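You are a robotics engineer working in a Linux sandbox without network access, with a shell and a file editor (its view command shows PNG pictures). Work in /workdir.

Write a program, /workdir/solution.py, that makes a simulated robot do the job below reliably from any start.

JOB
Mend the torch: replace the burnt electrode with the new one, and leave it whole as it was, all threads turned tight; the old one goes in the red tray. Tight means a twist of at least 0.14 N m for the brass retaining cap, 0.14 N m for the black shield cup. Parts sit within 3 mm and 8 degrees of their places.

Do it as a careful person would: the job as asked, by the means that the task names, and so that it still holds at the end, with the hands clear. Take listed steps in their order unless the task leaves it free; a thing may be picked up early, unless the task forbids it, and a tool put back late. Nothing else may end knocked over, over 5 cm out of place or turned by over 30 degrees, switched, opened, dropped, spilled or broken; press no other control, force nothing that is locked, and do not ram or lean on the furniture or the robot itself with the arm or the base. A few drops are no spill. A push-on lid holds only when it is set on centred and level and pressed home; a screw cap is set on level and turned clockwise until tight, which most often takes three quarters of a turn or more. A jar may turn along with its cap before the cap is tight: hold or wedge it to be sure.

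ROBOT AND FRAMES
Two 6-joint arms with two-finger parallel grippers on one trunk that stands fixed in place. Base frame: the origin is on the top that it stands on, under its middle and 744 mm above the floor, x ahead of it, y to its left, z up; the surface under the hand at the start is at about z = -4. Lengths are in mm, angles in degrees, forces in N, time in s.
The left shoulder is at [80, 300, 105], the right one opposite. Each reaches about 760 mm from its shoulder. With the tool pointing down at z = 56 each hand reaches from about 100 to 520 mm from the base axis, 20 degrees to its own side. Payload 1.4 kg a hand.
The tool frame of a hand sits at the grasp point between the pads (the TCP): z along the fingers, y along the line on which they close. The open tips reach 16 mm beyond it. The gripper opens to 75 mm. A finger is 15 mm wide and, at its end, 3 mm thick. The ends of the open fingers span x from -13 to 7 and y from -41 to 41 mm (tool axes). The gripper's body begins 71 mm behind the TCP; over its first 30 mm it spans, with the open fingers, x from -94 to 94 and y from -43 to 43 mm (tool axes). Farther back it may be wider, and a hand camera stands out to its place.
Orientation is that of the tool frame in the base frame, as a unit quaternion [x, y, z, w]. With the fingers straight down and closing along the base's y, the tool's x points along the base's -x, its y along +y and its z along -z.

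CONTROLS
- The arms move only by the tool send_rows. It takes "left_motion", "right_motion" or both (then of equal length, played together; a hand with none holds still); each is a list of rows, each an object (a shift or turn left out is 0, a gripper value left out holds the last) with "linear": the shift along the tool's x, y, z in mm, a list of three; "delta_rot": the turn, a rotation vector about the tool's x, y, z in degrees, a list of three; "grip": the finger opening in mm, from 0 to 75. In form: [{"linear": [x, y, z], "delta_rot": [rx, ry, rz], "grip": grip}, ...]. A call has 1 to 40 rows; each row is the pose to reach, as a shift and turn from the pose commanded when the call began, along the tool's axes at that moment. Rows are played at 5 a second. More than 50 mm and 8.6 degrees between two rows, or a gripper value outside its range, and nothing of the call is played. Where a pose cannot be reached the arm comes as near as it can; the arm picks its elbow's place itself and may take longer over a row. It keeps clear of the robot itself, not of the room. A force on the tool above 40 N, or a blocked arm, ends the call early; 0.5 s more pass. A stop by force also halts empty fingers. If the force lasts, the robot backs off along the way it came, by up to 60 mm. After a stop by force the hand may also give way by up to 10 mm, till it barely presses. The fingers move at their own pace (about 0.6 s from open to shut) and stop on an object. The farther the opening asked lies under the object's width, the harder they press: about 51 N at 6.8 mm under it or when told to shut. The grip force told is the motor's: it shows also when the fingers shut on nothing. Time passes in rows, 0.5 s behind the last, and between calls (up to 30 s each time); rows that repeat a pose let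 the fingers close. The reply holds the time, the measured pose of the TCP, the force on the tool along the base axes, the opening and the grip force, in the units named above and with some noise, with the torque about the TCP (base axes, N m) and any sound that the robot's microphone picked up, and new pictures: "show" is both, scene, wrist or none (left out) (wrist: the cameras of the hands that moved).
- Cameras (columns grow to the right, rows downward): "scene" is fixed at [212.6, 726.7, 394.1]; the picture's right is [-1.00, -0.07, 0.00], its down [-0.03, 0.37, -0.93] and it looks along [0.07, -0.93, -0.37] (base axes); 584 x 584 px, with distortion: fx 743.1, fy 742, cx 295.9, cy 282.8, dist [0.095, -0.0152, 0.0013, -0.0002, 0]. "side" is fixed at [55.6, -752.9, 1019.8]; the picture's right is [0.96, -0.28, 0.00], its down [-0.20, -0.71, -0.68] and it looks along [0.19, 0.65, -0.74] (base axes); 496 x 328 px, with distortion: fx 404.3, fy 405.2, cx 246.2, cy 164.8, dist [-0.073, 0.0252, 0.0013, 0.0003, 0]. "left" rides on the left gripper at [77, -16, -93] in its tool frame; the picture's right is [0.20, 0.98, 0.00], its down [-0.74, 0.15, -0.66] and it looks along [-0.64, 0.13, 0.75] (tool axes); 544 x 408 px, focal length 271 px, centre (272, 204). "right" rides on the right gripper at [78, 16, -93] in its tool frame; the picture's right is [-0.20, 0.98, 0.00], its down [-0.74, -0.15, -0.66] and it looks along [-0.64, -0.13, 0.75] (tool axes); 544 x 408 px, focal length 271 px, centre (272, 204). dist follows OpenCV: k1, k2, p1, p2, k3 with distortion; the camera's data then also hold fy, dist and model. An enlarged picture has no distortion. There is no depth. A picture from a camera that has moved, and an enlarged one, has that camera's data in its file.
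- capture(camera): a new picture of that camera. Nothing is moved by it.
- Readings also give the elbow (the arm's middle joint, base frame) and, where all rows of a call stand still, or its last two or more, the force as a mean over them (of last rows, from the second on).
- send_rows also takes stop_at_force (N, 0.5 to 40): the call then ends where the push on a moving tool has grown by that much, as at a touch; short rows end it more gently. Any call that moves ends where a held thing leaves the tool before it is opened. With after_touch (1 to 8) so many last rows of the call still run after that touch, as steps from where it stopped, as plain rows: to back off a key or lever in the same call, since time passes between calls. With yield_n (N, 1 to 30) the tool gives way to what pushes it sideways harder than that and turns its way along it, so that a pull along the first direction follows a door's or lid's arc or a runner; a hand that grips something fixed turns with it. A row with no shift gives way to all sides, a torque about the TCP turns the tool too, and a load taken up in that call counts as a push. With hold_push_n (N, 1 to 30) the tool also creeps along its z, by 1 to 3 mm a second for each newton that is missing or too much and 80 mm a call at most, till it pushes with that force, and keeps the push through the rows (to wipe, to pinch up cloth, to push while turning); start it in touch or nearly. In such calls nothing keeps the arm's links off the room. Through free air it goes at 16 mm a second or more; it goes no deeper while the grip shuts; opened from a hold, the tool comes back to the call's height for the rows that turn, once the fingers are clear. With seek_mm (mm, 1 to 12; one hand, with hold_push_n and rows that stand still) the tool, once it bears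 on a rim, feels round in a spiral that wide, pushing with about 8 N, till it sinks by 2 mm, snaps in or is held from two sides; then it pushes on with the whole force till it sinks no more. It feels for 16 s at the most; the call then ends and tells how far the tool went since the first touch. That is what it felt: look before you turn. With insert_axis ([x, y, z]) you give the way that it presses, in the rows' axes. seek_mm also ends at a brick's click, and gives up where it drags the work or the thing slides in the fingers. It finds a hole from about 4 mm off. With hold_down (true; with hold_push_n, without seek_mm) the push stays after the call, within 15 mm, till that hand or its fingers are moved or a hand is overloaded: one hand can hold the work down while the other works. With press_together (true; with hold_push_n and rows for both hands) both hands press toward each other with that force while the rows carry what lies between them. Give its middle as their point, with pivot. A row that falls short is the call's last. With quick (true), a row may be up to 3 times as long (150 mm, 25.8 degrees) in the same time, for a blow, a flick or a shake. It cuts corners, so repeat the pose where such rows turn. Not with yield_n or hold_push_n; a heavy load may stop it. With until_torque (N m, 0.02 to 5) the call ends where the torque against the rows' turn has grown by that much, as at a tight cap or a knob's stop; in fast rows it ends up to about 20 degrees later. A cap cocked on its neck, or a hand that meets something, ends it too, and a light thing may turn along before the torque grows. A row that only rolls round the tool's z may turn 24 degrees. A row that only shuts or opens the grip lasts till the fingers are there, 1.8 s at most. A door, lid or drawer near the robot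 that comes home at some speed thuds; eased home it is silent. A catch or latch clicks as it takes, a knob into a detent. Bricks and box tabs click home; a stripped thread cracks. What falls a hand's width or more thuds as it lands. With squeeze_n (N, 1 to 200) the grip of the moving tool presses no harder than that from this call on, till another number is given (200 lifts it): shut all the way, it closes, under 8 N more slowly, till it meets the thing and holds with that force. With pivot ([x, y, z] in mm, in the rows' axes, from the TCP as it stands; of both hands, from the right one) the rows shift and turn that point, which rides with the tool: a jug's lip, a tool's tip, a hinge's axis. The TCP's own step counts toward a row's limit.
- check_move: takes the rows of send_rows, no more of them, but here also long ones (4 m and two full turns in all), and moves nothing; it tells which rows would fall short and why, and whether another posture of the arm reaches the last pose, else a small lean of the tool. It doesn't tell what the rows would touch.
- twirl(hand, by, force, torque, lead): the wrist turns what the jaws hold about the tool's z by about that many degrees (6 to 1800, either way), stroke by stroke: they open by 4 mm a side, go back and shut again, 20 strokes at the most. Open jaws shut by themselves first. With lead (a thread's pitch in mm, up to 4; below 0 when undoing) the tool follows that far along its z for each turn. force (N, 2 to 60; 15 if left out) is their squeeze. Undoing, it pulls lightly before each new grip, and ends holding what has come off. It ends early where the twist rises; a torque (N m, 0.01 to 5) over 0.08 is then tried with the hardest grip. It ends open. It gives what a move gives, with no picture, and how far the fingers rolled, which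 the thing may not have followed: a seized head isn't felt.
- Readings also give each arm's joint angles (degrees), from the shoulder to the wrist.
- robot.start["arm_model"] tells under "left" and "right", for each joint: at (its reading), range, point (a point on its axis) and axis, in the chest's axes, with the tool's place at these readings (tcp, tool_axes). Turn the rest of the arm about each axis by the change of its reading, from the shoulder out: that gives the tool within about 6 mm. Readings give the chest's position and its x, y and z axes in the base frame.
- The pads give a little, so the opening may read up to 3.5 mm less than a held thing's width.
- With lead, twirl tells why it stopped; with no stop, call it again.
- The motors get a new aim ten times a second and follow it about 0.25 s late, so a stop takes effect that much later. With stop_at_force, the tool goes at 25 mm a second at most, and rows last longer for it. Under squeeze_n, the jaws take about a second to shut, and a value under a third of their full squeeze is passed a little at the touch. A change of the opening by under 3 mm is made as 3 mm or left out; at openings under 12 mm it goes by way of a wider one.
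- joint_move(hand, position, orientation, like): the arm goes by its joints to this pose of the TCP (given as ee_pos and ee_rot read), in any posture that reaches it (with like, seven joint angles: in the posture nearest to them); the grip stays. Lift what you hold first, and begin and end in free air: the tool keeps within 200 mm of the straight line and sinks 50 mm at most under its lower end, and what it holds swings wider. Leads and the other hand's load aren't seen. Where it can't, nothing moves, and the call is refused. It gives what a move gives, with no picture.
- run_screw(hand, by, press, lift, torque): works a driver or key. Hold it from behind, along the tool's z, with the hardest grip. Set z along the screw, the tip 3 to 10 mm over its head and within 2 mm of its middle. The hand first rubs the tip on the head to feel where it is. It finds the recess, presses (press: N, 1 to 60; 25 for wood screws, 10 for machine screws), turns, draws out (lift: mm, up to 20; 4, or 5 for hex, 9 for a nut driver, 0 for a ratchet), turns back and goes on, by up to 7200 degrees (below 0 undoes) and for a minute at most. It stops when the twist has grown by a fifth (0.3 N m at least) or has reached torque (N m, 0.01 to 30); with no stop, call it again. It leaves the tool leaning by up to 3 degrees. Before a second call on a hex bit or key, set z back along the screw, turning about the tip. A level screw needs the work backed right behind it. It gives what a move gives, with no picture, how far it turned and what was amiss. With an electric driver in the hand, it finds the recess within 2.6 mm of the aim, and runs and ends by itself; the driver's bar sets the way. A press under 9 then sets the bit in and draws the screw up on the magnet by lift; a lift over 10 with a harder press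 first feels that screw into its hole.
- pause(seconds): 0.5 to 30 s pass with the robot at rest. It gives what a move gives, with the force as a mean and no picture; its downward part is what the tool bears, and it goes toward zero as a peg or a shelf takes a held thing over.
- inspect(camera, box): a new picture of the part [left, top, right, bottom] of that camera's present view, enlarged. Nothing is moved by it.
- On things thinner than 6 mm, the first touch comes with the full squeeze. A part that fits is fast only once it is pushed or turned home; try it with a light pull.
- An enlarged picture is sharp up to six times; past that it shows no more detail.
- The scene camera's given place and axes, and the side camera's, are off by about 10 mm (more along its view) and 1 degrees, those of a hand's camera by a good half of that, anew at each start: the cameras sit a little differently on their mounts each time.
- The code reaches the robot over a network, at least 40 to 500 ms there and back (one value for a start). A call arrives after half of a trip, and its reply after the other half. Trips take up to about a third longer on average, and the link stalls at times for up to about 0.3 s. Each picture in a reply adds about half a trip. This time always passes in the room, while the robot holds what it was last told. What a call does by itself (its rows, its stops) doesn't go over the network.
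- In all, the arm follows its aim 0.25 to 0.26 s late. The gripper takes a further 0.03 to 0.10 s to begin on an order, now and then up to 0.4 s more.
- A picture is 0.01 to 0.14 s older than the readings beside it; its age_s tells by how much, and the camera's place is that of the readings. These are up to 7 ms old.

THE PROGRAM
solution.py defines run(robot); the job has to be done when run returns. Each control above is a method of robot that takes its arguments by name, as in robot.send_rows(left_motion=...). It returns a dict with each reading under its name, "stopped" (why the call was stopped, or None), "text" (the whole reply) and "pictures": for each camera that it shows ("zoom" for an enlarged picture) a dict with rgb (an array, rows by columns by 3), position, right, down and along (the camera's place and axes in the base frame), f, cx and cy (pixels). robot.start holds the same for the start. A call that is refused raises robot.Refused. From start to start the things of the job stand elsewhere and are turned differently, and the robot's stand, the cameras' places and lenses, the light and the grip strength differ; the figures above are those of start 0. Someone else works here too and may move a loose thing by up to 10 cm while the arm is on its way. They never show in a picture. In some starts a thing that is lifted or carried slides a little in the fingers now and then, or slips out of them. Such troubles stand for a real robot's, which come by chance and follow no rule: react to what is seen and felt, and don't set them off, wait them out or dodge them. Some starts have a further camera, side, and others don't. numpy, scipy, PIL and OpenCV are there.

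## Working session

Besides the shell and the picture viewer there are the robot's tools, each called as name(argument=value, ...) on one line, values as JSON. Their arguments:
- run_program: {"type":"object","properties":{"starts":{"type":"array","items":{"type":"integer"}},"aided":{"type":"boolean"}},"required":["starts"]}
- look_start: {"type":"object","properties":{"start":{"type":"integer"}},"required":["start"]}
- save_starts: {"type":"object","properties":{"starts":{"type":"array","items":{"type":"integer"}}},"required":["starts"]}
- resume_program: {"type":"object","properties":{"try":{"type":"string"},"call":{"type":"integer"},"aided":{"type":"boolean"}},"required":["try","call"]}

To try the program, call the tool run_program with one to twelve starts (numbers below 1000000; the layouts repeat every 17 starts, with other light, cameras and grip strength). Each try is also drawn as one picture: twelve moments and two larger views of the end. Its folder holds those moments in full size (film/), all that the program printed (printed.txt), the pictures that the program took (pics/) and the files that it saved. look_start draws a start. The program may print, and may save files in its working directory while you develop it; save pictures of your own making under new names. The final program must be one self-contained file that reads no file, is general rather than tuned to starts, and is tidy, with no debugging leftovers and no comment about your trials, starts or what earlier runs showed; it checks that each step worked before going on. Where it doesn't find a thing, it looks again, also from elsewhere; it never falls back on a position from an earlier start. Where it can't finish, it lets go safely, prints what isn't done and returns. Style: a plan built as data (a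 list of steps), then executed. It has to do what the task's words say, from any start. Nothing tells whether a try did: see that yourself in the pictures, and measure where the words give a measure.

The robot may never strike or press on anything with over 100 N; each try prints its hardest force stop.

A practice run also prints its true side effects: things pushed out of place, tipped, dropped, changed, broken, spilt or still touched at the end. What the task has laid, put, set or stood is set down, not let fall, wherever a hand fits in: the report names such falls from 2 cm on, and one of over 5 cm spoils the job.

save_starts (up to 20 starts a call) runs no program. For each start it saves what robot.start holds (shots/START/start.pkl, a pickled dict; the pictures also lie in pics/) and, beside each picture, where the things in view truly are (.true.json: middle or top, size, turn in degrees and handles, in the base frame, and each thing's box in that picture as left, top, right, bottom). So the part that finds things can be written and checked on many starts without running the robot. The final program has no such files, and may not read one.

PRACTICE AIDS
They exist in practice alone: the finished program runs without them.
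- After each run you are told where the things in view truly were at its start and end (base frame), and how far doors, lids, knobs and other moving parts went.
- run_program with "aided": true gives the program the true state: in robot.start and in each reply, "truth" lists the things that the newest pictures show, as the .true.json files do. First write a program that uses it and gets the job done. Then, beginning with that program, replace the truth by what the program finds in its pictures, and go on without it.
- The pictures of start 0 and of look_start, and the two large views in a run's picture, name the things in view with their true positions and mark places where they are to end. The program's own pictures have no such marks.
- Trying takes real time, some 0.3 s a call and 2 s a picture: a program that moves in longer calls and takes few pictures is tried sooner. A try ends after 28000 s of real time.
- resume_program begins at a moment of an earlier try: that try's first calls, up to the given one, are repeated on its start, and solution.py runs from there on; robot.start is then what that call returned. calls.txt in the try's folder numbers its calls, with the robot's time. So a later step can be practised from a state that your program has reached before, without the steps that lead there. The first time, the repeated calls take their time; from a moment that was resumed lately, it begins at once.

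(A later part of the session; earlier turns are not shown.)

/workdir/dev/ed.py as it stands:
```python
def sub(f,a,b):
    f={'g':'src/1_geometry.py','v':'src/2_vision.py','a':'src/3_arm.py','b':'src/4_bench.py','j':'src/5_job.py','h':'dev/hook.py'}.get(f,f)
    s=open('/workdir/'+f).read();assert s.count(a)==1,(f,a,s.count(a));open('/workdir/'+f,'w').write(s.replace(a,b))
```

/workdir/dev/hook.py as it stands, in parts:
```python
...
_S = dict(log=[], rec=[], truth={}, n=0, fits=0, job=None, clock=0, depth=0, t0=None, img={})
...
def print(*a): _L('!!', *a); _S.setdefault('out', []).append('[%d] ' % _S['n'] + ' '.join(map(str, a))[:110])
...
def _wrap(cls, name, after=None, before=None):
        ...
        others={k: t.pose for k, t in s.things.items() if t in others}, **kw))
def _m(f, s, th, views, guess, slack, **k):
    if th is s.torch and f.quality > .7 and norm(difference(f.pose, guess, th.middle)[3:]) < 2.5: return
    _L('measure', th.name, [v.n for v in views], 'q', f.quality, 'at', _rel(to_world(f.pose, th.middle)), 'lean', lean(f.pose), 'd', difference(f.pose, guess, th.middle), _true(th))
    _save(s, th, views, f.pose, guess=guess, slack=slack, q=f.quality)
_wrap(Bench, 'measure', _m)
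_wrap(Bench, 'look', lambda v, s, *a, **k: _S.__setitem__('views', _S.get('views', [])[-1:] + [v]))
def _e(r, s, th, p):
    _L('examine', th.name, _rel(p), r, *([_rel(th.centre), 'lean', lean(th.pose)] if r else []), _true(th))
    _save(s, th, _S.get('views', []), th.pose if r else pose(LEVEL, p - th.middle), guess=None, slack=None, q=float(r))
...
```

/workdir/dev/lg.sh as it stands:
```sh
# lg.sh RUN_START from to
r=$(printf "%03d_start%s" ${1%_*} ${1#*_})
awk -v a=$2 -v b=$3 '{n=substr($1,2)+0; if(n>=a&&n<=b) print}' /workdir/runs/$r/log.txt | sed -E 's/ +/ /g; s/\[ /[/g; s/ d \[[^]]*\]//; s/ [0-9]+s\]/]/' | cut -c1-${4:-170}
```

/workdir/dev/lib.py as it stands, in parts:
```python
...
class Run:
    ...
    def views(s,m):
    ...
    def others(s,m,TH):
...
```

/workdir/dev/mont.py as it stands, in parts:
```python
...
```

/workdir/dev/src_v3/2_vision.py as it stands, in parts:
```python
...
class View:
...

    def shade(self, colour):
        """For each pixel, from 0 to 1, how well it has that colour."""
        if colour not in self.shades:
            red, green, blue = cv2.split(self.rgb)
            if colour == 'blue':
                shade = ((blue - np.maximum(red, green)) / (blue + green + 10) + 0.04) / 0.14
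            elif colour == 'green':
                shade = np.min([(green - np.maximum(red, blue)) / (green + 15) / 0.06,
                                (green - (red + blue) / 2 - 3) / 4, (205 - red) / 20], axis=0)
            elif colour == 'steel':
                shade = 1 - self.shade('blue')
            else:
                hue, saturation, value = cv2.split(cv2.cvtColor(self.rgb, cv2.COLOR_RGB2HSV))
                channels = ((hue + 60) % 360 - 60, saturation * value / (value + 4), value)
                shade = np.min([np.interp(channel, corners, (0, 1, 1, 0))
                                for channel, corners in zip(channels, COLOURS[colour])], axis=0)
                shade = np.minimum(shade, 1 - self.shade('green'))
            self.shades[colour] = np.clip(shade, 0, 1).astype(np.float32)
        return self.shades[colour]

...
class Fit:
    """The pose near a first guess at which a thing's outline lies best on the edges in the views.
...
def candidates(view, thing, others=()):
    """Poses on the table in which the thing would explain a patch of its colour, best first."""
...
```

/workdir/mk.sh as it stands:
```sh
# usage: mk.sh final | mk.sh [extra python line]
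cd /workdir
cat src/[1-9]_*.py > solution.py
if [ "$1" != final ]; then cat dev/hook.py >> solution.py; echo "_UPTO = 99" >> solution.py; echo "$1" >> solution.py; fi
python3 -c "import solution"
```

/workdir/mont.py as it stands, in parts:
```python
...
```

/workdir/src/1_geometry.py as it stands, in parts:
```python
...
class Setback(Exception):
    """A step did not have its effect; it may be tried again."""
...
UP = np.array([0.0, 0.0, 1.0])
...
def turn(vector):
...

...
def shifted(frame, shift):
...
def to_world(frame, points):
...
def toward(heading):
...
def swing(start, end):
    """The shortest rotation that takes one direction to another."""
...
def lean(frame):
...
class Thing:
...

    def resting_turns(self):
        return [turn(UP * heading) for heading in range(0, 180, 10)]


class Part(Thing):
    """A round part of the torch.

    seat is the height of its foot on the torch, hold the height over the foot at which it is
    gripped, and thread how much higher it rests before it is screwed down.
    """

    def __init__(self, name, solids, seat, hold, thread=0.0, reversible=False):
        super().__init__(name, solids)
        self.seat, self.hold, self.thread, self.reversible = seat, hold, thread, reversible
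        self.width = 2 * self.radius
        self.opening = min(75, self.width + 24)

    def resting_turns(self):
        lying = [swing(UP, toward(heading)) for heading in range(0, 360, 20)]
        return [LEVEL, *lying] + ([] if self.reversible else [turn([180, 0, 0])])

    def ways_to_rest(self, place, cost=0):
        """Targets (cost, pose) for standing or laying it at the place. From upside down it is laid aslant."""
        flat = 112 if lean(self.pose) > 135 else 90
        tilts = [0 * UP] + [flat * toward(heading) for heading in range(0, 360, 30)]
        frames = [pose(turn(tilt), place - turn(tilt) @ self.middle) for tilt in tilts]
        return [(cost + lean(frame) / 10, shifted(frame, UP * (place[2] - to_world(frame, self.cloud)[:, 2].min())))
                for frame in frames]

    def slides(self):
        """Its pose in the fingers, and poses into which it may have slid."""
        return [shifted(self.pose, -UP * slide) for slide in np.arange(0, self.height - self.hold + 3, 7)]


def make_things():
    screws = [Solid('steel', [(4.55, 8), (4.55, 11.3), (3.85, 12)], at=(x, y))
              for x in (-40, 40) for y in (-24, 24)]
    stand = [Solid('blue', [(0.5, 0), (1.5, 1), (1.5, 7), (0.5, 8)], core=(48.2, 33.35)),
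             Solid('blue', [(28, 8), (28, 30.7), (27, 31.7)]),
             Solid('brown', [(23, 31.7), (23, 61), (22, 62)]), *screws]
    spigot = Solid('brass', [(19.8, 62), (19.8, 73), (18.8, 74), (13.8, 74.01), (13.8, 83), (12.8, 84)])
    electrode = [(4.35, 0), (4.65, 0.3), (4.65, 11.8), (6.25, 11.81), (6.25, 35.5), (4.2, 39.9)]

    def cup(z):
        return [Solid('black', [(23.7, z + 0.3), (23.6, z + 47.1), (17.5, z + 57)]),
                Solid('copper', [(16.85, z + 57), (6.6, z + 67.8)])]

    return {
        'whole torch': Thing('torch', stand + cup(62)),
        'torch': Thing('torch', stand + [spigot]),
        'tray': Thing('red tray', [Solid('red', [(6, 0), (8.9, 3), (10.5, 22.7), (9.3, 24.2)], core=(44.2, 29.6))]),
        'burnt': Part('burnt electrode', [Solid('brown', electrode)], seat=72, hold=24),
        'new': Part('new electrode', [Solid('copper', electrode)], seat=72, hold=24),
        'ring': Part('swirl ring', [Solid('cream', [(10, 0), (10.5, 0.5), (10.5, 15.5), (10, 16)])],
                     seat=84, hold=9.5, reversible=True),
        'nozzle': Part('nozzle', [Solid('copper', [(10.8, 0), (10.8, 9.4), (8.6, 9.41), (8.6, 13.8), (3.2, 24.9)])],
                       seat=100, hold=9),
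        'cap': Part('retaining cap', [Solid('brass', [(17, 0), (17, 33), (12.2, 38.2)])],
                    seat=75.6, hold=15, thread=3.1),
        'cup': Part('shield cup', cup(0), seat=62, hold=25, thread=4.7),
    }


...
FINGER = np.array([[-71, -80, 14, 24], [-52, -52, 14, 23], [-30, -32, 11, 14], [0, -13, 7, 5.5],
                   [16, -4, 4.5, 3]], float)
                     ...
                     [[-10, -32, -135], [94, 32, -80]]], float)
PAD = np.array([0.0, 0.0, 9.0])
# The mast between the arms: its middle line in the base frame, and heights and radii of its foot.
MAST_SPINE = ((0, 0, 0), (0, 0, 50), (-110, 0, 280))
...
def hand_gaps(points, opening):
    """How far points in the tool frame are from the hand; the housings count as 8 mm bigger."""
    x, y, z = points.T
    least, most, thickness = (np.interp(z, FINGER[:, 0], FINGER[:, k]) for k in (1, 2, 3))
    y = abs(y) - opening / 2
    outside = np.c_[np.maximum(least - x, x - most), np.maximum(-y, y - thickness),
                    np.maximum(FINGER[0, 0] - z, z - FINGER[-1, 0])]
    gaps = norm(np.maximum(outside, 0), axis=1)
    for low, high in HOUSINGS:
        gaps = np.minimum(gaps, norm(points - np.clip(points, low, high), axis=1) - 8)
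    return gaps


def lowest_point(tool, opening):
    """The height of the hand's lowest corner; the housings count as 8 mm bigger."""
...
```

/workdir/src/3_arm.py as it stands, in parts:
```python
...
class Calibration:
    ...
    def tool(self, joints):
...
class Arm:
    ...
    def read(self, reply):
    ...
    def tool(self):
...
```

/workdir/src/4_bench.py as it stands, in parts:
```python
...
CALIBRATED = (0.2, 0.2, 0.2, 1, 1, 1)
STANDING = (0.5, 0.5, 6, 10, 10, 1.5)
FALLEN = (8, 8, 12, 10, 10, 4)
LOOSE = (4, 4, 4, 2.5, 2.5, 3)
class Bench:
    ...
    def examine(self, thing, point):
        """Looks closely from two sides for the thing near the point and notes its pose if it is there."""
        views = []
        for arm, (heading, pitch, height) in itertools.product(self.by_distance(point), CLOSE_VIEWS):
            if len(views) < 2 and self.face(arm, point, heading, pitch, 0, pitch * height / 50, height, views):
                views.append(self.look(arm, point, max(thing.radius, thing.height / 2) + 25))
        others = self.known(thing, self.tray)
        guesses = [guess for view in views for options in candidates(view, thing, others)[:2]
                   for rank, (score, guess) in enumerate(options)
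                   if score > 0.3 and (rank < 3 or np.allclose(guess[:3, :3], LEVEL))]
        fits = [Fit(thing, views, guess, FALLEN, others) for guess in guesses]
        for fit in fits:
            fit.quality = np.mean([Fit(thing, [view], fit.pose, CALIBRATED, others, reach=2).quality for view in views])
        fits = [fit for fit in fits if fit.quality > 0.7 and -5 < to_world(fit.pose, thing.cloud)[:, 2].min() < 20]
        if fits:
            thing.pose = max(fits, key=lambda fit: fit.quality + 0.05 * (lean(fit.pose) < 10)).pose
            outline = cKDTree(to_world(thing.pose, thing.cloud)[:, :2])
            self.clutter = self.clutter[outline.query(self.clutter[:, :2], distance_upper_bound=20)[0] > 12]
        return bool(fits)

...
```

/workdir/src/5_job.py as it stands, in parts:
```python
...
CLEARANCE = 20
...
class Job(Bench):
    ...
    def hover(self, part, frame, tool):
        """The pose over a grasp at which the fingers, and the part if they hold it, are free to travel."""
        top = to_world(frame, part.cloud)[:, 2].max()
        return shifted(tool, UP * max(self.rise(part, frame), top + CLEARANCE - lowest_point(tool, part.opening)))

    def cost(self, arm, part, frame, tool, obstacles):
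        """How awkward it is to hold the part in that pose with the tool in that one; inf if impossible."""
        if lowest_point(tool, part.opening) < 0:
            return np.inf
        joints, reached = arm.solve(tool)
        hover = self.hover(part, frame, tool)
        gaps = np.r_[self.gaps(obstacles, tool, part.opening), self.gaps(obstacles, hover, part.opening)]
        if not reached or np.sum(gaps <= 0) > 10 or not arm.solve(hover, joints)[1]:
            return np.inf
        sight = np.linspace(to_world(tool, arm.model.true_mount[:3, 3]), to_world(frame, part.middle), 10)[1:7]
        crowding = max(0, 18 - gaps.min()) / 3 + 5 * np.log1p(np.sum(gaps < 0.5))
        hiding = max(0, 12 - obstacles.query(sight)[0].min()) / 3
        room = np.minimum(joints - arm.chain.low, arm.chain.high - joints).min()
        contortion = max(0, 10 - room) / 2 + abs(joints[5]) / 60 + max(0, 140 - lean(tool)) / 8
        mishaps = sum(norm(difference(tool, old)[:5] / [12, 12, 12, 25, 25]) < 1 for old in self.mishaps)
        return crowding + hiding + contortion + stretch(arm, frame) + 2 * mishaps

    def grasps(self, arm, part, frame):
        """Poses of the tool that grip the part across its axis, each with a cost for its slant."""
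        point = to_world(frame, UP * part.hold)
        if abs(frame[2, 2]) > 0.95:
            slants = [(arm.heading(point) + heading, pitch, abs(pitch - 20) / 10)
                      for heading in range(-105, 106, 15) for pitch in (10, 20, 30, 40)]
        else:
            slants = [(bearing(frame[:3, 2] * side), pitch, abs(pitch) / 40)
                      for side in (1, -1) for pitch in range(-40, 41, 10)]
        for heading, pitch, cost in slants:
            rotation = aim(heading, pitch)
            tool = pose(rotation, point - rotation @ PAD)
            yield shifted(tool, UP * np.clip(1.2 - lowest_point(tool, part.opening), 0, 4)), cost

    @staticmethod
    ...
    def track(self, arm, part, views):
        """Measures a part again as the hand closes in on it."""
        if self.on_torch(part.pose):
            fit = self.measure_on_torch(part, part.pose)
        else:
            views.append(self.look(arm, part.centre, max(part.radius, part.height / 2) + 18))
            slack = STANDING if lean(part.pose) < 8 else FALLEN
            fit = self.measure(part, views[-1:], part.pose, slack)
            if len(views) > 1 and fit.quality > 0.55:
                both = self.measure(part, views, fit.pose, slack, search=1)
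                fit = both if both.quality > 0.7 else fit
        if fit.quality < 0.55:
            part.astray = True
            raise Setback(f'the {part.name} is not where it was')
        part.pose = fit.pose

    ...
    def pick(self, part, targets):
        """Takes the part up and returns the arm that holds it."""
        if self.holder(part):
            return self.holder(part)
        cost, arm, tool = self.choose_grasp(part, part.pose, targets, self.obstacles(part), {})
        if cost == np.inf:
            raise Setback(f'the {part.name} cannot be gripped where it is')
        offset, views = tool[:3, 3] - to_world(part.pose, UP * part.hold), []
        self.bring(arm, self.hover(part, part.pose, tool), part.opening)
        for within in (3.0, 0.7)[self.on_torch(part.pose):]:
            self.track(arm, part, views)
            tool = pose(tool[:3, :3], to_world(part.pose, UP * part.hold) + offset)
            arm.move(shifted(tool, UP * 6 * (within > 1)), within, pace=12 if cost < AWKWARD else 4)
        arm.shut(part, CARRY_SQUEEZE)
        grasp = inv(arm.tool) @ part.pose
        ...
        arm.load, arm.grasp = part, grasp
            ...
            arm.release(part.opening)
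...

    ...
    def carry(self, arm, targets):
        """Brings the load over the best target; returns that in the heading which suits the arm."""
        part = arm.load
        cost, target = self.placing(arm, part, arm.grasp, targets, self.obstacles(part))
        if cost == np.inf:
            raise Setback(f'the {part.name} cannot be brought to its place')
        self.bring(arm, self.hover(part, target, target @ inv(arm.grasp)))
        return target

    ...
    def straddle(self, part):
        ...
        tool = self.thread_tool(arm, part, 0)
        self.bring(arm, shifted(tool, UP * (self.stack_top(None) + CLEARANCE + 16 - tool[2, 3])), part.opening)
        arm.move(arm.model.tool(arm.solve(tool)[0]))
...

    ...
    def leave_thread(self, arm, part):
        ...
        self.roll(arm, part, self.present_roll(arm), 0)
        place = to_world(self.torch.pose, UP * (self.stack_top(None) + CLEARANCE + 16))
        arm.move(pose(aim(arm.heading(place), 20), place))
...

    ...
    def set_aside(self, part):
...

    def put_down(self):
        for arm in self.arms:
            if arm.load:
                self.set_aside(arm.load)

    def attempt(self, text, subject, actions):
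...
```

```bash
cd /workdir && cat dev/ex.py; echo ------; cat dev/plan2.py; echo -----; grep -h "examine" runs/017_*/log.txt runs/018_*/log.txt runs/016_*/log.txt runs/015_*/log.txt | grep -v "tray" | sed -E 's/ +/ /g; s/\[ /[/g' | grep -v "tilt 0" | cut -c1-170 | head -50
```

```text
# ex.py RUN... : re-run logged examine steps
exec(open('/workdir/dev/lib.py').read())
TH=make_things();ims=[];lab=[]
for name in sys.argv[1:]:
    R=Run(name);out=[]
    for m in R.meas:
        if m['guess'] is not None: continue
        th=TH[m['thing']];views=R.views(m);others=R.others(m,TH)
        gs=[(s,g) for view in views for options in candidates(view, th, others)[:2] for s,g in options[:3] if s>.3]
        fits=sorted([(Fit(th,views,g,FALLEN,others),s) for s,g in gs],key=lambda f:-f[0].quality)
        q=np.mean([Fit(th,[v],fits[0][0].pose,CALIBRATED,others,reach=2).quality for v in views]) if fits else 0;out.append('%s%s:%.2f'%(m['thing'],'' if m['q'] else '(F)',q))
        if q<.8 or not m['q']: ims+=[draw(v,th,fits[0][0].pose if fits else m['T'],others,1) for v in views];lab+=['%s %d %.2f'%(name,v.n,q) for v in views]
    print(name,*out)
if ims: mont(ims[:20],'/workdir/v/a.png',6,.85,lab[:20])
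------
# plan2.py RUN n: plan the recovery of parts lying at random
__name__='x'
exec(open('/workdir/dev/plan.py').read())
rng=np.random.default_rng(int(os.environ.get('SEED',0)))
for name in sys.argv[2:]:
    J=rebuild(name)
    for k in('cup','cap','nozzle','ring'):
        p=J.things[k];T=J.free_places(p);c,arm,tool=J.choose_grasp(p,p.pose,T,J.obstacles(p),{});p.pose=J.placing(arm,p,inv(tool)@p.pose,T,J.obstacles(p))[1]
    J.things['burnt'].pose=None
    for k in('new','ring','nozzle','cap','cup'):
        p=J.things[k];home=p.centre*[1,1,0];out=[];t0=time.time()
        while len(out)<int(sys.argv[1]):
            p.pose=p.ways_to_rest(home+toward(rng.uniform(0,360))*rng.uniform(0,50))[rng.integers(1,13)][1]
            gap=J.obstacles(p).query(to_world(p.pose,p.cloud))[0].min()
            if gap<3: continue
            T=[(0,J.seat(p))];d=J.choose_grasp(p,p.pose,T,J.obstacles(p),{})[0];S=J.stopovers(p,T);s='%.0f'%d
            if S: s+='>%.0f(%.0f)'%(J.choose_grasp(p,p.pose,S,J.obstacles(p),{})[0],min(x[0] for x in S))
            out.append(s+('!g%.0f'%gap if gap<20 else ''))
        print(name,k,*out,'| %.0fs'%(time.time()-t0),flush=True);p.pose=J.seat(p)
-----
[317 715s] examine burnt electrode [37.1 170.1 6.2] True [35.1 170.4 11.1] lean 91.20 TRUE@317 [34.3 170.9 10. ] tilt 90
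[647 1424s] examine burnt electrode [37.1 169.6 6.2] True [35.3 170.2 10.7] lean 91.16 TRUE@647 [34.3 170.9 10. ] tilt 90
[541 1019s] examine shield cup [-100.8 35.3 23.7] True [-99.7 33. 22.4] lean 90.32 TRUE@541 [-99.7 33.1 23. ] tilt 90
[323 741s] examine new electrode [75.1 29.7 6.2] True [77. 29.4 4.8] lean 85.86 TRUE@323 [75.6 30.6 6. ] tilt 90
[325 670s] examine new electrode [-56.3 -168.7 6.2] True [-58.4 -168.5 6.9] lean 88.37 TRUE@325 [-57. -168.8 6. ] tilt 90
[344 706s] examine new electrode [-46.2 -170.4 6.2] True [-46.4 -169.7 4.9] lean 88.82 TRUE@344 [-45.8 -170.8 6. ] tilt 90
[400 808s] examine swirl ring [-164.1 77.4 10.5] True [-163.8 76.6 8.5] lean 89.82 TRUE@400 [-165.5 75.4 10. ] tilt 90
[459 921s] examine nozzle [-232.7 20.7 12.4] True [-231.1 21. 7. ] lean 117.57 TRUE@459 [-232.7 19.1 8. ] tilt 119
[658 1347s] examine shield cup [-125.3 4.5 23.7] True [-124.8 7.8 22.3] lean 89.16 TRUE@658 [-126.2 7.6 23. ] tilt 90
[324 640s] examine new electrode [69.3 -102.6 6.1] False TRUE@324 [-138.6 -140.4 6. ] tilt 90
[332 656s] examine new electrode [-137.9 -138.3 6.1] True [-140.6 -138.8 6.9] lean 89.52 TRUE@332 [-138.6 -140.4 6. ] tilt 90
[412 790s] examine swirl ring [-128. -37.1 8. ] True [-126.4 -37.5 5.1] lean 0.46 TRUE@412 [-128.5 -38.5 8. ] tilt 180
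[549 1030s] examine retaining cap [-72.1 194.2 19.1] True [-71.8 194.9 23.7] lean 0.91 TRUE@549 [-72.8 194.8 19. ] tilt 180
[335 700s] examine new electrode [52.8 -66.7 6.2] True [53. -66.6 5.6] lean 90.87 TRUE@335 [54.3 -67.5 6. ] tilt 90grep: runs/016_*/log.txt: No such file or directory
grep: runs/015_*/log.txt: No such file or directory
```

```bash
cd /workdir; ls runs | tr '\n' ' '
```

```text
002_start12 003_start12 004_start10 004_start3 005_start10 006_start10 007_start10 008_start10 009_start10 010_start10 011_start3 012_start12 012_start3 013_start0 013_start1 013_start2 013_start4 013_start5 013_start6 014_start10 014_start11 014_start13 014_start14 014_start15 014_start16 014_start3 014_start7 014_start8 014_start9 015_start0 016_start0 017_start20 017_start21 017_start25 017_start27 017_start28 017_start29 017_start31 017_start32 018_start17 018_start18 018_start19 018_start22 
```

```bash
cd /workdir && cp -r src dev/src_v4 && cat > dev/t1.py <<'E'
exec(open('/workdir/dev/lib.py').read())
TH=make_things()
for name in sys.argv[1:]:
    R=Run(name)
    for m in R.meas:
        if m['guess'] is not None or m['thing'] not in ('cap','nozzle','cup'): continue
        th=TH[m['thing']];views=R.views(m);others=R.others(m,TH)
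        print(name,m['thing'],[v.n for v in views])
        for view in views:
            for options in candidates(view, th, others)[:1]:
                for rank,(s,g) in enumerate(options):
                    if rank<3 or abs(g[2,2])>.99:
                        out=[]
                        for sl in (FALLEN,(8,8,12,10,10,.3)):
                            f=Fit(th,views,g,sl,others);q=np.mean([Fit(th,[v],f.pose,CALIBRATED,others,reach=2).quality for v in views])
                            out.append('q %.2f/%.2f lean %.0f low %.1f'%(f.quality,q,lean(f.pose),to_world(f.pose,th.cloud)[:,2].min()))
                        print('  ',rank,'%.2f'%s,'%.0f'%lean(g),*out,sep=' | ')
E
python3 dev/t1.py 18_19 18_18
```

```text
18_19 nozzle [470, 472]
   | 0 | 0.86 | 180 | q 0.65/0.64 lean 172 low -11.9 | q 0.36/0.42 lean 170 low -0.3
   | 1 | 0.82 | 0 | q 0.52/0.52 lean 3 low 0.6 | q 0.50/0.49 lean 3 low -0.4
   | 2 | 0.77 | 90 | q 0.94/0.96 lean 111 low -3.1 | q 0.50/0.76 lean 102 low -0.7
   | 0 | 0.89 | 180 | q 0.56/0.63 lean 177 low -12.5 | q 0.37/0.40 lean 169 low -0.1
   | 1 | 0.81 | 0 | q 0.51/0.49 lean 2 low 0.6 | q 0.48/0.48 lean 1 low 0.1
   | 2 | 0.76 | 90 | q 0.92/0.95 lean 111 low -3.1 | q 0.50/0.76 lean 102 low -0.5
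18_19 cap [547, 549]
   | 0 | 0.89 | 180 | q 0.95/0.95 lean 179 low -0.8 | q 0.95/0.95 lean 179 low -0.7
   | 1 | 0.88 | 0 | q 0.93/0.95 lean 1 low 4.3 | q 0.67/0.93 lean 0 low 1.9
   | 2 | 0.79 | 90 | q 0.46/0.44 lean 87 low -6.4 | q 0.37/0.43 lean 100 low -2.0
   | 0 | 0.98 | 180 | q 0.96/0.96 lean 179 low -0.8 | q 0.95/0.95 lean 179 low -0.7
   | 1 | 0.92 | 0 | q 0.93/0.95 lean 1 low 4.3 | q 0.68/0.93 lean 0 low 1.8
   | 2 | 0.81 | 90 | q 0.40/0.44 lean 97 low -3.9 | q 0.35/0.41 lean 98 low -2.0
18_18 nozzle [457, 459]
   | 0 | 0.71 | 0 | q 0.71/0.81 lean 6 low 3.9 | q 0.62/0.69 lean 5 low -0.5
   | 1 | 0.64 | 90 | q 0.87/0.91 lean 118 low -1.5 | q 0.68/0.78 lean 112 low 1.0
   | 2 | 0.61 | 90 | q 0.49/0.59 lean 67 low -2.6 | q 0.46/0.54 lean 72 low -3.3
   | 3 | 0.58 | 180 | q 0.73/0.79 lean 178 low -10.5 | q 0.26/0.51 lean 170 low -0.6
   | 0 | 0.97 | 0 | q 0.70/0.74 lean 9 low 3.0 | q 0.63/0.70 lean 4 low -0.5
   | 1 | 0.88 | 180 | q 0.72/0.79 lean 177 low -10.5 | q 0.52/0.50 lean 167 low -0.4
   | 2 | 0.80 | 90 | q 0.88/0.90 lean 117 low -1.5 | q 0.69/0.79 lean 113 low 0.9
18_18 cap [535, 537]
   | 0 | 0.87 | 180 | q 0.84/0.84 lean 180 low -5.3 | q 0.44/0.85 lean 179 low -1.7
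   | 1 | 0.87 | 0 | q 0.84/0.85 lean 0 low -0.2 | q 0.84/0.85 lean 0 low -0.1
   | 2 | 0.73 | 90 | q 0.35/0.36 lean 101 low -9.4 | q 0.25/0.26 lean 104 low -3.0
   | 0 | 0.92 | 0 | q 0.84/0.85 lean 0 low -0.2 | q 0.84/0.85 lean 0 low -0.1
   | 1 | 0.91 | 180 | q 0.86/0.84 lean 180 low -5.3 | q 0.47/0.82 lean 179 low -1.5
   | 2 | 0.69 | 90 | q 0.37/0.35 lean 76 low -6.4 | q 0.38/0.37 lean 78 low -3.5
18_18 cup [656, 658]
   | 0 | 0.70 | 90 | q 0.86/0.94 lean 89 low -2.0 | q 0.86/0.94 lean 90 low -0.2
   | 1 | 0.57 | 90 | q 0.84/0.94 lean 89 low -1.4 | q 0.87/0.93 lean 90 low -0.8
   | 2 | 0.57 | 90 | q 0.48/0.47 lean 80 low -7.5 | q 0.47/0.47 lean 79 low -6.4
   | 5 | 0.38 | 180 | q 0.10/0.11 lean 161 low 2.6 | q 0.11/0.12 lean 167 low -0.6
   | 12 | 0.26 | 0 | q 0.23/0.24 lean 10 low -0.2 | q 0.19/0.20 lean 5 low -2.1
   | 0 | 0.53 | 90 | q 0.86/0.94 lean 89 low -1.9 | q 0.85/0.94 lean 90 low -1.0
   | 1 | 0.48 | 180 | q 0.27/0.28 lean 174 low 3.6 | q 0.29/0.30 lean 174 low -0.3
   | 2 | 0.42 | 90 | q 0.88/0.93 lean 89 low -1.8 | q 0.87/0.94 lean 90 low -0.8
   | 12 | 0.29 | 0 | q 0.27/0.29 lean 8 low 1.8 | q 0.25/0.25 lean 11 low -3.9
```

```bash
cd /workdir && cat > dev/t2.py <<'E'
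exec(open('/workdir/dev/lib.py').read())
TH=make_things();import collections
D=collections.defaultdict(list)
for d in sorted(glob.glob('/workdir/runs/01[3478]_*')):
    R=Run(d)
    for m in R.meas:
        if m['thing'] in('tray','torch','whole torch'): continue
        th=TH[m['thing']];low=to_world(m['T'],th.cloud)[:,2].min()
        if m['guess'] is None:
            if m['q']: D['ex '+m['thing']].append(low)
        elif tuple(m['slack'])==STANDING and m['q']>.55: D['tr%d '%len(m['views'])+m['thing']].append(low)
for k in sorted(D): print(k,len(D[k]),np.percentile(D[k],[0,10,50,90,100]).round(1))
E
python3 dev/t2.py
```

```text
ex burnt 21 [1.5 2.3 3.1 4.3 5. ]
ex cap 3 [-0.9 -0.8 -0.2  3.4  4.3]
ex cup 4 [-1.9 -1.7 -0.6 -0.  -0. ]
ex new 33 [-4.  -2.4 -0.8  0.3  1.2]
ex nozzle 3 [-3.1 -2.9 -1.9 -1.6 -1.5]
ex ring 8 [-4.2 -3.3 -2.  -0.9  0.2]
tr1 burnt 25 [1.1 2.2 3.2 4.2 4.7]
tr1 cap 86 [-1.4 -1.  -0.3  0.7 13.7]
tr1 cup 70 [-2.2 -1.2 -0.5  0.   1.2]
tr1 new 50 [-2.5 -1.9 -1.2 -0.4  1. ]
tr1 nozzle 74 [-2.7 -1.9 -0.8  0.1  0.8]
tr1 ring 76 [-2.9 -2.  -1.3 -0.5  0.8]
tr2 cap 27 [-2.1 -1.7 -1.1  1.4  9.9]
tr2 cup 21 [-2.4 -1.7 -1.  -0.6 -0.5]
tr2 new 25 [-2.5 -1.8 -1.1 -0.6 -0.3]
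tr2 nozzle 22 [-3.  -2.2 -1.3 -0.5  0.3]
tr2 ring 23 [-2.8 -2.7 -1.8 -1.  -0.1]
```

```bash
cd /workdir && cat > dev/e.py <<'E'
exec(open('/workdir/dev/ed.py').read())
sub('g','''    def resting_turns(self):
        return [turn(UP * heading)''','''    def bottom(self, frame):
        return to_world(frame, self.cloud)[:, 2].min()

    def resting_turns(self):
        return [turn(UP * heading)''')
sub('g','''    gripped, and thread how much higher it rests before it is screwed down.
    """

    def __init__(self, name, solids, seat, hold, thread=0.0, reversible=False):
        super().__init__(name, solids)
        self.seat, self.hold, self.thread, self.reversible = seat, hold, thread, reversible
''','''    gripped, thread how much higher it rests before it is screwed down, and lying how far it
    leans when it lies on its side.
    """

    def __init__(self, name, solids, seat, hold, thread=0.0, lying=90, reversible=False):
        super().__init__(name, solids)
        self.seat, self.hold, self.thread, self.lying, self.reversible = seat, hold, thread, lying, reversible
''')
sub('g','''        lying = [swing(UP, toward(heading)) for heading in range(0, 360, 20)]''','''        lying = [turn(self.lying * toward(heading)) for heading in range(0, 360, 20)]''')
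sub('g','''        flat = 112 if lean(self.pose) > 135 else 90
''','''        flat = 112 if lean(self.pose) > 135 else self.lying
''')
sub('g','''        return [(cost + lean(frame) / 10, shifted(frame, UP * (place[2] - to_world(frame, self.cloud)[:, 2].min())))
                for frame in frames]''','''        return [(cost + lean(frame) / 10, shifted(frame, UP * (place[2] - self.bottom(frame)))) for frame in frames]''')
sub('g','''seat=100, hold=9),''','''seat=100, hold=9, lying=115),''')
sub('b','''FALLEN = (8, 8, 12, 10, 10, 4)''','''FALLEN = (8, 8, 12, 10, 10, 2)''')
sub('b','''        fits = [fit for fit in fits if fit.quality > 0.7 and -5 < to_world(fit.pose, thing.cloud)[:, 2].min() < 20]
        if fits:
            thing.pose = max(fits, key=lambda fit: fit.quality + 0.05 * (lean(fit.pose) < 10)).pose
''','''        fits = [fit for fit in fits if fit.quality > 0.7 and -6 < thing.bottom(fit.pose) < 20]
        if fits:
            thing.pose = views[-1].above_table(thing, max(fits, key=likelihood).pose)
''')
sub('b','''        """Looks closely from two sides for the thing near the point and notes its pose if it is there."""
''','''        """Looks closely from two sides for the thing near the point and notes its pose if it is there."""
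        def likelihood(fit):
            return fit.quality + (thing.bottom(fit.pose) < 2.2) * (0.08 if lean(fit.pose) < 10 else 0.03)

''')
sub('v','''    def shade(self, colour):''','''    def above_table(self, thing, frame):
        """That pose of the thing, slid along the line of sight if it reaches well under the table top."""
        sight = self.eye - frame[:3, 3]
        return shifted(frame, sight / sight[2] * max(0, -2 - thing.bottom(frame)))

    def shade(self, colour):''')
sub('j','''                fit = both if both.quality > 0.7 else fit
''','''                fit = both if both.quality > 0.7 else fit
            fit.pose = views[-1].above_table(part, fit.pose)
''')
sub('j','''top + CLEARANCE - lowest_point(tool, part.opening)))''','''top + CLEARANCE + TIPS - tool[2, 3]))''')
sub('j','''        if lowest_point(tool, part.opening) < 0:''','''        if lowest_point(tool, part.opening) < -3:''')
sub('j','''            yield shifted(tool, UP * np.clip(1.2 - lowest_point(tool, part.opening), 0, 4)), cost
''','''            lift = max(0, 1 - lowest_point(tool, part.opening))
            if lift < 6:
                yield shifted(tool, UP * lift), cost
''')
sub('j','''CLEARANCE + 16 - tool''','''CLEARANCE + TIPS - tool''')
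sub('j','''CLEARANCE + 16))''','''CLEARANCE + TIPS))''')
sub('g','''PAD = np.array([0.0, 0.0, 9.0])
''','''# Where the fingers grip a part, and how far they reach.
PAD = np.array([0.0, 0.0, 9.0])
TIPS = FINGER[-1, 0]
''')
sub('g','z - FINGER[-1, 0])]','z - TIPS)]')
sub('h','''def _m(f, s, th, views, guess, slack, **k):
''','''def _m(f, s, th, views, guess, slack, **k):
    if _S.get('quiet'): return
''')
sub('h','''_wrap(Bench, 'measure', _m)
''','''_wrap(Bench, 'measure', _m)
def _ml(f, s, th, views, guesses): _S['quiet'] = 0; _m(f, s, th, views, guesses[0], LOOSE)
_wrap(Bench, 'measure_loose', _ml, lambda *a: _S.__setitem__('quiet', 1))
''')
E
python3 dev/e.py; sh dev/lg.sh 18_22 335 380 150 | head -40
```

```text
[335] examine new electrode [52.8 -66.7 6.2] True [53. -66.6 5.6] lean 90.87 TRUE@335 [54.3 -67.5 6. ] tilt 90
[335] STEP put the new electrode in / mount cpu 51
[335] grasp new electrode cost 55.92 left q [53. 22. 103.2 38.9 76.4 -34.2] pitch 20.00
[335] grasp new electrode cost 18.43 right q [53. 20.6 103.6 46. 82.4 -36.8] pitch 10.00
[335] grasp new electrode cost 18.43 right q [53. 20.6 103.6 46. 82.4 -36.8] pitch 10.00
[337] measure new electrode [337] q 0.93 at [53.1 -63. 2.8] lean 96.25 TRUE@337 [54.3 -67.5 6. ] tilt 90
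[339] measure new electrode [339] q 0.88 at [52.6 -66.4 6. ] lean 90.15 TRUE@339 [54.3 -67.5 6. ] tilt 90
[339] measure new electrode [337, 339] q 0.91 at [52.7 -66.4 6. ] lean 90.27 TRUE@339 [54.3 -67.5 6. ] tilt 90
[342] move 3 calls, miss [0.4 -0.5 -0.2 2.3 1.7 -0.8]
[343] shut right new electrode 12.00 F [-0.9 -0.9 0.4]
[344] !! While trying to put the new electrode in: the new electrode cannot be brought to its place
[345] !! While trying to put the new electrode in: the new electrode cannot be brought to its place
[345] !! While trying to put the new electrode in: the new electrode cannot be brought to its place
[345] !! While trying to put the new electrode in: the new electrode cannot be brought to its place
[345] !! While trying to put down what the hands hold: the new electrode cannot be brought to its place
[345] !! While trying to put down what the hands hold: the new electrode cannot be brought to its place
[345] !! While trying to put down what the hands hold: the new electrode cannot be brought to its place
[345] !! While trying to put down what the hands hold: the new electrode cannot be brought to its place
[345] !! While trying to put down what the hands hold: the new electrode cannot be brought to its place
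[346] !! Not done: put the new electrode in; put the swirl ring on; put the nozzle on; screw the retaining cap on; screw the shield cup on; see that t
```

```bash
cd /workdir && cat > dev/e.py <<'E'
exec(open('/workdir/dev/ed.py').read())
sub('j','''        if lowest_point(tool, part.opening) < -3:
            return np.inf
''','''        scraping = 4 * max(0, -lowest_point(tool, part.opening))
        if scraping > 30:
            return np.inf
''')
sub('j','''        return crowding + hiding''','''        return scraping + crowding + hiding''')
sub('j','''            if arm.load:
                self.set_aside(arm.load)
''','''            part = arm.load
            if part:
                self.set_aside(part)
                part.astray = True
''')
sub('j','''    def put_down(self):
''','''    def put_down(self):
        """Frees the hands; what they held is to be looked at afresh."""
''')
sub('j','''        if cost == np.inf:
            raise Setback(f'the {part.name} cannot be gripped''','''        if cost == np.inf:
            part.astray = True
            raise Setback(f'the {part.name} cannot be gripped''')
E
python3 dev/e.py; sh mk.sh "TRIES=5; _FAULT='T'"; time python3 dev/plan2.py 3 18_22
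```

```text
18_22 new 16>14(6)!g5 10 12 | 21s
18_22 ring 30>19(4)!g8 43>14(4) 14 | 28s
18_22 nozzle 39>39(3)!g18 44>28(3) 24>21(3) | 30s
18_22 cap inf>12(2) inf!g14 21>10(2) | 37s
18_22 cup inf 6 11 | 16s
real	2m22.644s
user	2m22.365s
sys	0m0.391s
```

run_program(starts=[20,21,25,28], aided=true)

```text
start 20: the program ran to its end; ended at 1003 s after 410 calls; force stops 0; side effects: torch burnt was dropped, not set down; picture: runs/019_start20/film.png
truly, at the start (base frame, mm): new electrode middle [149.0, -149.0, 18.0], turned 161.0 degrees; black shield cup middle [241.0, -51.0, 94.0], turned -103.0 degrees; red tray top [276.0, 95.0, 2.0], turned -103.0 degrees; blue inlet guide middle [372.0, 260.0, 16.0], turned 167.0 degrees; brass outlet guide middle [315.0, 278.0, 16.0], turned -13.0 degrees; yellow axle cap middle [235.0, 331.0, 6.0], turned 77.0 degrees; red pivot cap middle [249.0, 389.0, 6.0], turned 77.0 degrees; feed drive leaflet middle [633.0, 411.0, 130.0], turned -103.0 degrees; red tray middle [276.0, 95.0, 10.0], turned -103.0 degrees; torch leaflet middle [506.0, -16.0, 130.0], turned -108.0 degrees; pressure arm middle [400.0, 664.0, 17.0], turned -13.0 degrees
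truly, at the end (base frame, mm): new electrode middle [149.0, -149.0, 18.0], turned 161.0 degrees; cream swirl ring middle [193.0, 5.0, 6.0], turned -92.0 degrees; copper torch nozzle middle [168.0, 74.0, 10.0], turned -133.0 degrees; brass retaining cap middle [295.0, -161.0, 17.0], turned -16.0 degrees; black shield cup middle [149.0, -13.0, 32.0], turned 20.0 degrees; burnt electrode middle [299.0, -19.0, 4.0], turned 143.0 degrees; red tray top [276.0, 95.0, 2.0], turned -103.0 degrees; yellow axle cap middle [235.0, 331.0, 6.0], turned 77.0 degrees; brass outlet guide middle [315.0, 278.0, 16.0], turned -13.0 degrees; red pivot cap middle [249.0, 389.0, 6.0], turned 77.0 degrees; blue inlet guide middle [372.0, 260.0, 16.0], turned 167.0 degrees; pressure roller middle [264.0, 453.0, 4.0], turned -103.0 degrees; black roll knob middle [280.0, 521.0, 10.0], turned 77.0 degrees; red tray middle [276.0, 95.0, 10.0], turned -103.0 degrees; feed drive leaflet middle [633.0, 411.0, 130.0], turned -103.0 degrees; torch leaflet middle [507.0, -16.0, 130.0], turned -108.0 degrees
[299] While trying to take the nozzle off: the nozzle has slipped out of the fingers
[334] While trying to take the swirl ring off: the swirl ring has slipped out of the fingers
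[356] While trying to put the burnt electrode in the tray: the burnt electrode has slipped out of the fingers
[371] While trying to put the burnt electrode in the tray: the burnt electrode is not where it was
[383] While trying to put the burnt electrode in the tray: the burnt electrode is not where it was
[395] While trying to put the burnt electrode in the tray: the burnt electrode is not where it was
[407] While trying to put the burnt electrode in the tray: the burnt electrode is not where it was
[410] Not done: put the burnt electrode in the tray; put the new electrode in; put the swirl ring on; put the nozzle

start 21: the program ran to its end; ended at 1624 s after 815 calls; force stops 0; side effects: none; picture: runs/019_start21/film.png
truly, at the start (base frame, mm): new electrode middle [296.0, -177.0, 11.0], turned -150.0 degrees; black shield cup middle [282.0, -13.0, 87.0], turned -96.0 degrees; red tray top [297.0, 136.0, -5.0], turned -96.0 degrees; blue inlet guide middle [369.0, 313.0, 9.0], turned 175.0 degrees; brass outlet guide middle [310.0, 323.0, 9.0], turned -6.0 degrees; torch leaflet middle [487.0, -97.0, 123.0], turned -93.0 degrees; yellow axle cap middle [224.0, 364.0, -1.0], turned 84.0 degrees; red tray middle [297.0, 136.0, 3.0], turned -96.0 degrees; red pivot cap middle [229.0, 424.0, -1.0], turned 84.0 degrees; pressure roller middle [236.0, 489.0, -3.0], turned -96.0 degrees; feed drive leaflet middle [607.0, 497.0, 123.0], turned -96.0 degrees; black roll knob middle [243.0, 558.0, 3.0], turned 84.0 degrees; square-bored drive roll middle [250.0, 633.0, -3.0], turned -96.0 degrees
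truly, at the end (base frame, mm): new electrode middle [282.0, -13.0, 83.0], turned -94.0 degrees; black shield cup middle [282.0, -13.0, 87.0], turned 169.0 degrees; burnt electrode middle [300.0, 130.0, 1.0], turned 89.0 degrees; red tray top [297.0, 136.0, -5.0], turned -96.0 degrees; brass outlet guide middle [310.0, 323.0, 9.0], turned -6.0 degrees; yellow axle cap middle [224.0, 364.0, -1.0], turned 84.0 degrees; blue inlet guide middle [369.0, 313.0, 9.0], turned 175.0 degrees; red pivot cap middle [229.0, 424.0, -1.0], turned 84.0 degrees; red tray middle [297.0, 136.0, 3.0], turned -96.0 degrees; pressure roller middle [236.0, 489.0, -3.0], turned -96.0 degrees; black roll knob middle [243.0, 558.0, 3.0], turned 84.0 degrees; torch leaflet middle [493.0, -99.0, 123.0], turned -94.0 degrees; square-bored drive roll middle [250.0, 633.0, -3.0], turned -96.0 degrees; feed drive leaflet middle [607.0, 497.0, 123.0], turned -96.0 degrees
[195] While trying to take the shield cup off: the shield cup has slipped out of the fingers
[298] While trying to take the retaining cap off: the retaining cap has slipped out of the fingers
[325] While trying to take the retaining cap off: the retaining cap has slipped out of the fingers
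[332] While trying to take the retaining cap off: the right hand was held up
[380] While trying to take the nozzle off: the nozzle has slipped out of the fingers
[418] While trying to take the swirl ring off: the swirl ring has slipped out of the fingers
[455] While trying to put the burnt electrode in the tray: the burnt electrode has slipped out of the fingers
[815] The torch is mended.

start 25: the program ran to its end; ended at 2050 s after 844 calls; force stops 0; side effects: none; picture: runs/019_start25/film.png
truly, at the start (base frame, mm): new electrode middle [282.0, -175.0, 18.0], turned -135.0 degrees; black shield cup middle [264.0, -9.0, 95.0], turned -93.0 degrees; red tray top [272.0, 140.0, 2.0], turned -93.0 degrees; blue inlet guide middle [337.0, 320.0, 16.0], turned 177.0 degrees; brass outlet guide middle [277.0, 327.0, 16.0], turned -3.0 degrees; red tray middle [272.0, 140.0, 10.0], turned -93.0 degrees; yellow axle cap middle [189.0, 365.0, 6.0], turned 87.0 degrees; feed drive leaflet middle [566.0, 515.0, 131.0], turned -93.0 degrees; torch leaflet middle [493.0, -30.0, 131.0], turned -103.0 degrees; black roll knob middle [199.0, 560.0, 10.0], turned 87.0 degrees; square-bored drive roll middle [203.0, 635.0, 4.0], turned -93.0 degrees
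truly, at the end (base frame, mm): new electrode middle [282.0, -175.0, 18.0], turned -135.0 degrees; cream swirl ring middle [264.0, -9.0, 90.0], turned -92.0 degrees; brass retaining cap middle [266.0, -6.0, 107.0], turned 83.0 degrees; black shield cup middle [163.0, 17.0, 32.0], turned 80.0 degrees; red tray top [272.0, 140.0, 2.0], turned -93.0 degrees; brass outlet guide middle [277.0, 327.0, 16.0], turned -3.0 degrees; yellow axle cap middle [189.0, 365.0, 6.0], turned 87.0 degrees; blue inlet guide middle [337.0, 320.0, 16.0], turned 177.0 degrees; red tray middle [272.0, 140.0, 10.0], turned -93.0 degrees; torch leaflet middle [493.0, -30.0, 131.0], turned -103.0 degrees; feed drive leaflet middle [566.0, 515.0, 131.0], turned -93.0 degrees
[189] While trying to take the shield cup off: the shield cup has slipped out of the fingers
[216] While trying to take the shield cup off: the shield cup has slipped out of the fingers
[315] While trying to take the retaining cap off: the retaining cap has slipped out of the fingers
[457] While trying to take the retaining cap off: the retaining cap is not to be found
[579] While trying to take the retaining cap off: the retaining cap is not to be found
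[711] While trying to take the retaining cap off: the retaining cap is not to be found
[841] While trying to take the retaining cap off: the retaining cap is not to be found
[844] Not done: take the retaining cap off; take the nozzle off; take the swirl ring off; put the burnt electrode in

start 28: the program ran to its end; ended at 1022 s after 417 calls; force stops 0; side effects: torch burnt was dropped, not set down; picture: runs/019_start28/film.png
truly, at the start (base frame, mm): new electrode middle [264.0, -73.0, 15.0], turned 117.0 degrees; black shield cup middle [348.0, 45.0, 91.0], turned -78.0 degrees; red tray top [426.0, 86.0, -1.0], turned 108.0 degrees; blue inlet guide middle [331.0, 382.0, 13.0], turned -168.0 degrees; brass outlet guide middle [272.0, 374.0, 13.0], turned 12.0 degrees; red tray middle [426.0, 86.0, 7.0], turned 108.0 degrees; yellow axle cap middle [177.0, 387.0, 3.0], turned 102.0 degrees; torch leaflet middle [598.0, 72.0, 127.0], turned -80.0 degrees; red pivot cap middle [164.0, 445.0, 3.0], turned 102.0 degrees; feed drive leaflet middle [501.0, 631.0, 127.0], turned -78.0 degrees; pressure roller middle [151.0, 509.0, 1.0], turned -78.0 degrees
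truly, at the end (base frame, mm): new electrode middle [264.0, -73.0, 15.0], turned 117.0 degrees; cream swirl ring middle [350.0, 185.0, 3.0], turned -33.0 degrees; copper torch nozzle middle [281.0, 147.0, 7.0], turned -72.0 degrees; brass retaining cap middle [203.0, -10.0, 14.0], turned -113.0 degrees; black shield cup middle [236.0, 78.0, 29.0], turned 15.0 degrees; burnt electrode middle [371.0, 133.0, 1.0], turned -51.0 degrees; red tray top [429.0, 86.0, -1.0], turned 106.0 degrees; brass outlet guide middle [272.0, 374.0, 13.0], turned 12.0 degrees; yellow axle cap middle [177.0, 387.0, 3.0], turned 102.0 degrees; blue inlet guide middle [331.0, 382.0, 13.0], turned -168.0 degrees; red pivot cap middle [164.0, 445.0, 3.0], turned 102.0 degrees; pressure roller middle [151.0, 509.0, 1.0], turned -78.0 degrees; black roll knob middle [136.0, 577.0, 7.0], turned 102.0 degrees; square-bored drive roll middle [120.0, 651.0, 1.0], turned -78.0 degrees; red tray middle [429.0, 86.0, 7.0], turned 106.0 degrees; feed drive leaflet middle [501.0, 631.0, 127.0], turned -78.0 degrees
[311] While trying to take the nozzle off: the nozzle has slipped out of the fingers
[348] While trying to take the swirl ring off: the swirl ring has slipped out of the fingers
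[385] While trying to put the burnt electrode in the tray: the burnt electrode has slipped out of the fingers
[399] While trying to put the burnt electrode in the tray: the left hand was held up
[404] While trying to put the burnt electrode in the tray: the left hand was held up
[409] While trying to put the burnt electrode in the tray: the left hand was held up
[414] While trying to put the burnt electrode in the tray: the left hand was held up
[417] Not done: put the burnt electrode in the tray; put the new electrode in; put the swirl ring on; put the nozzle
```

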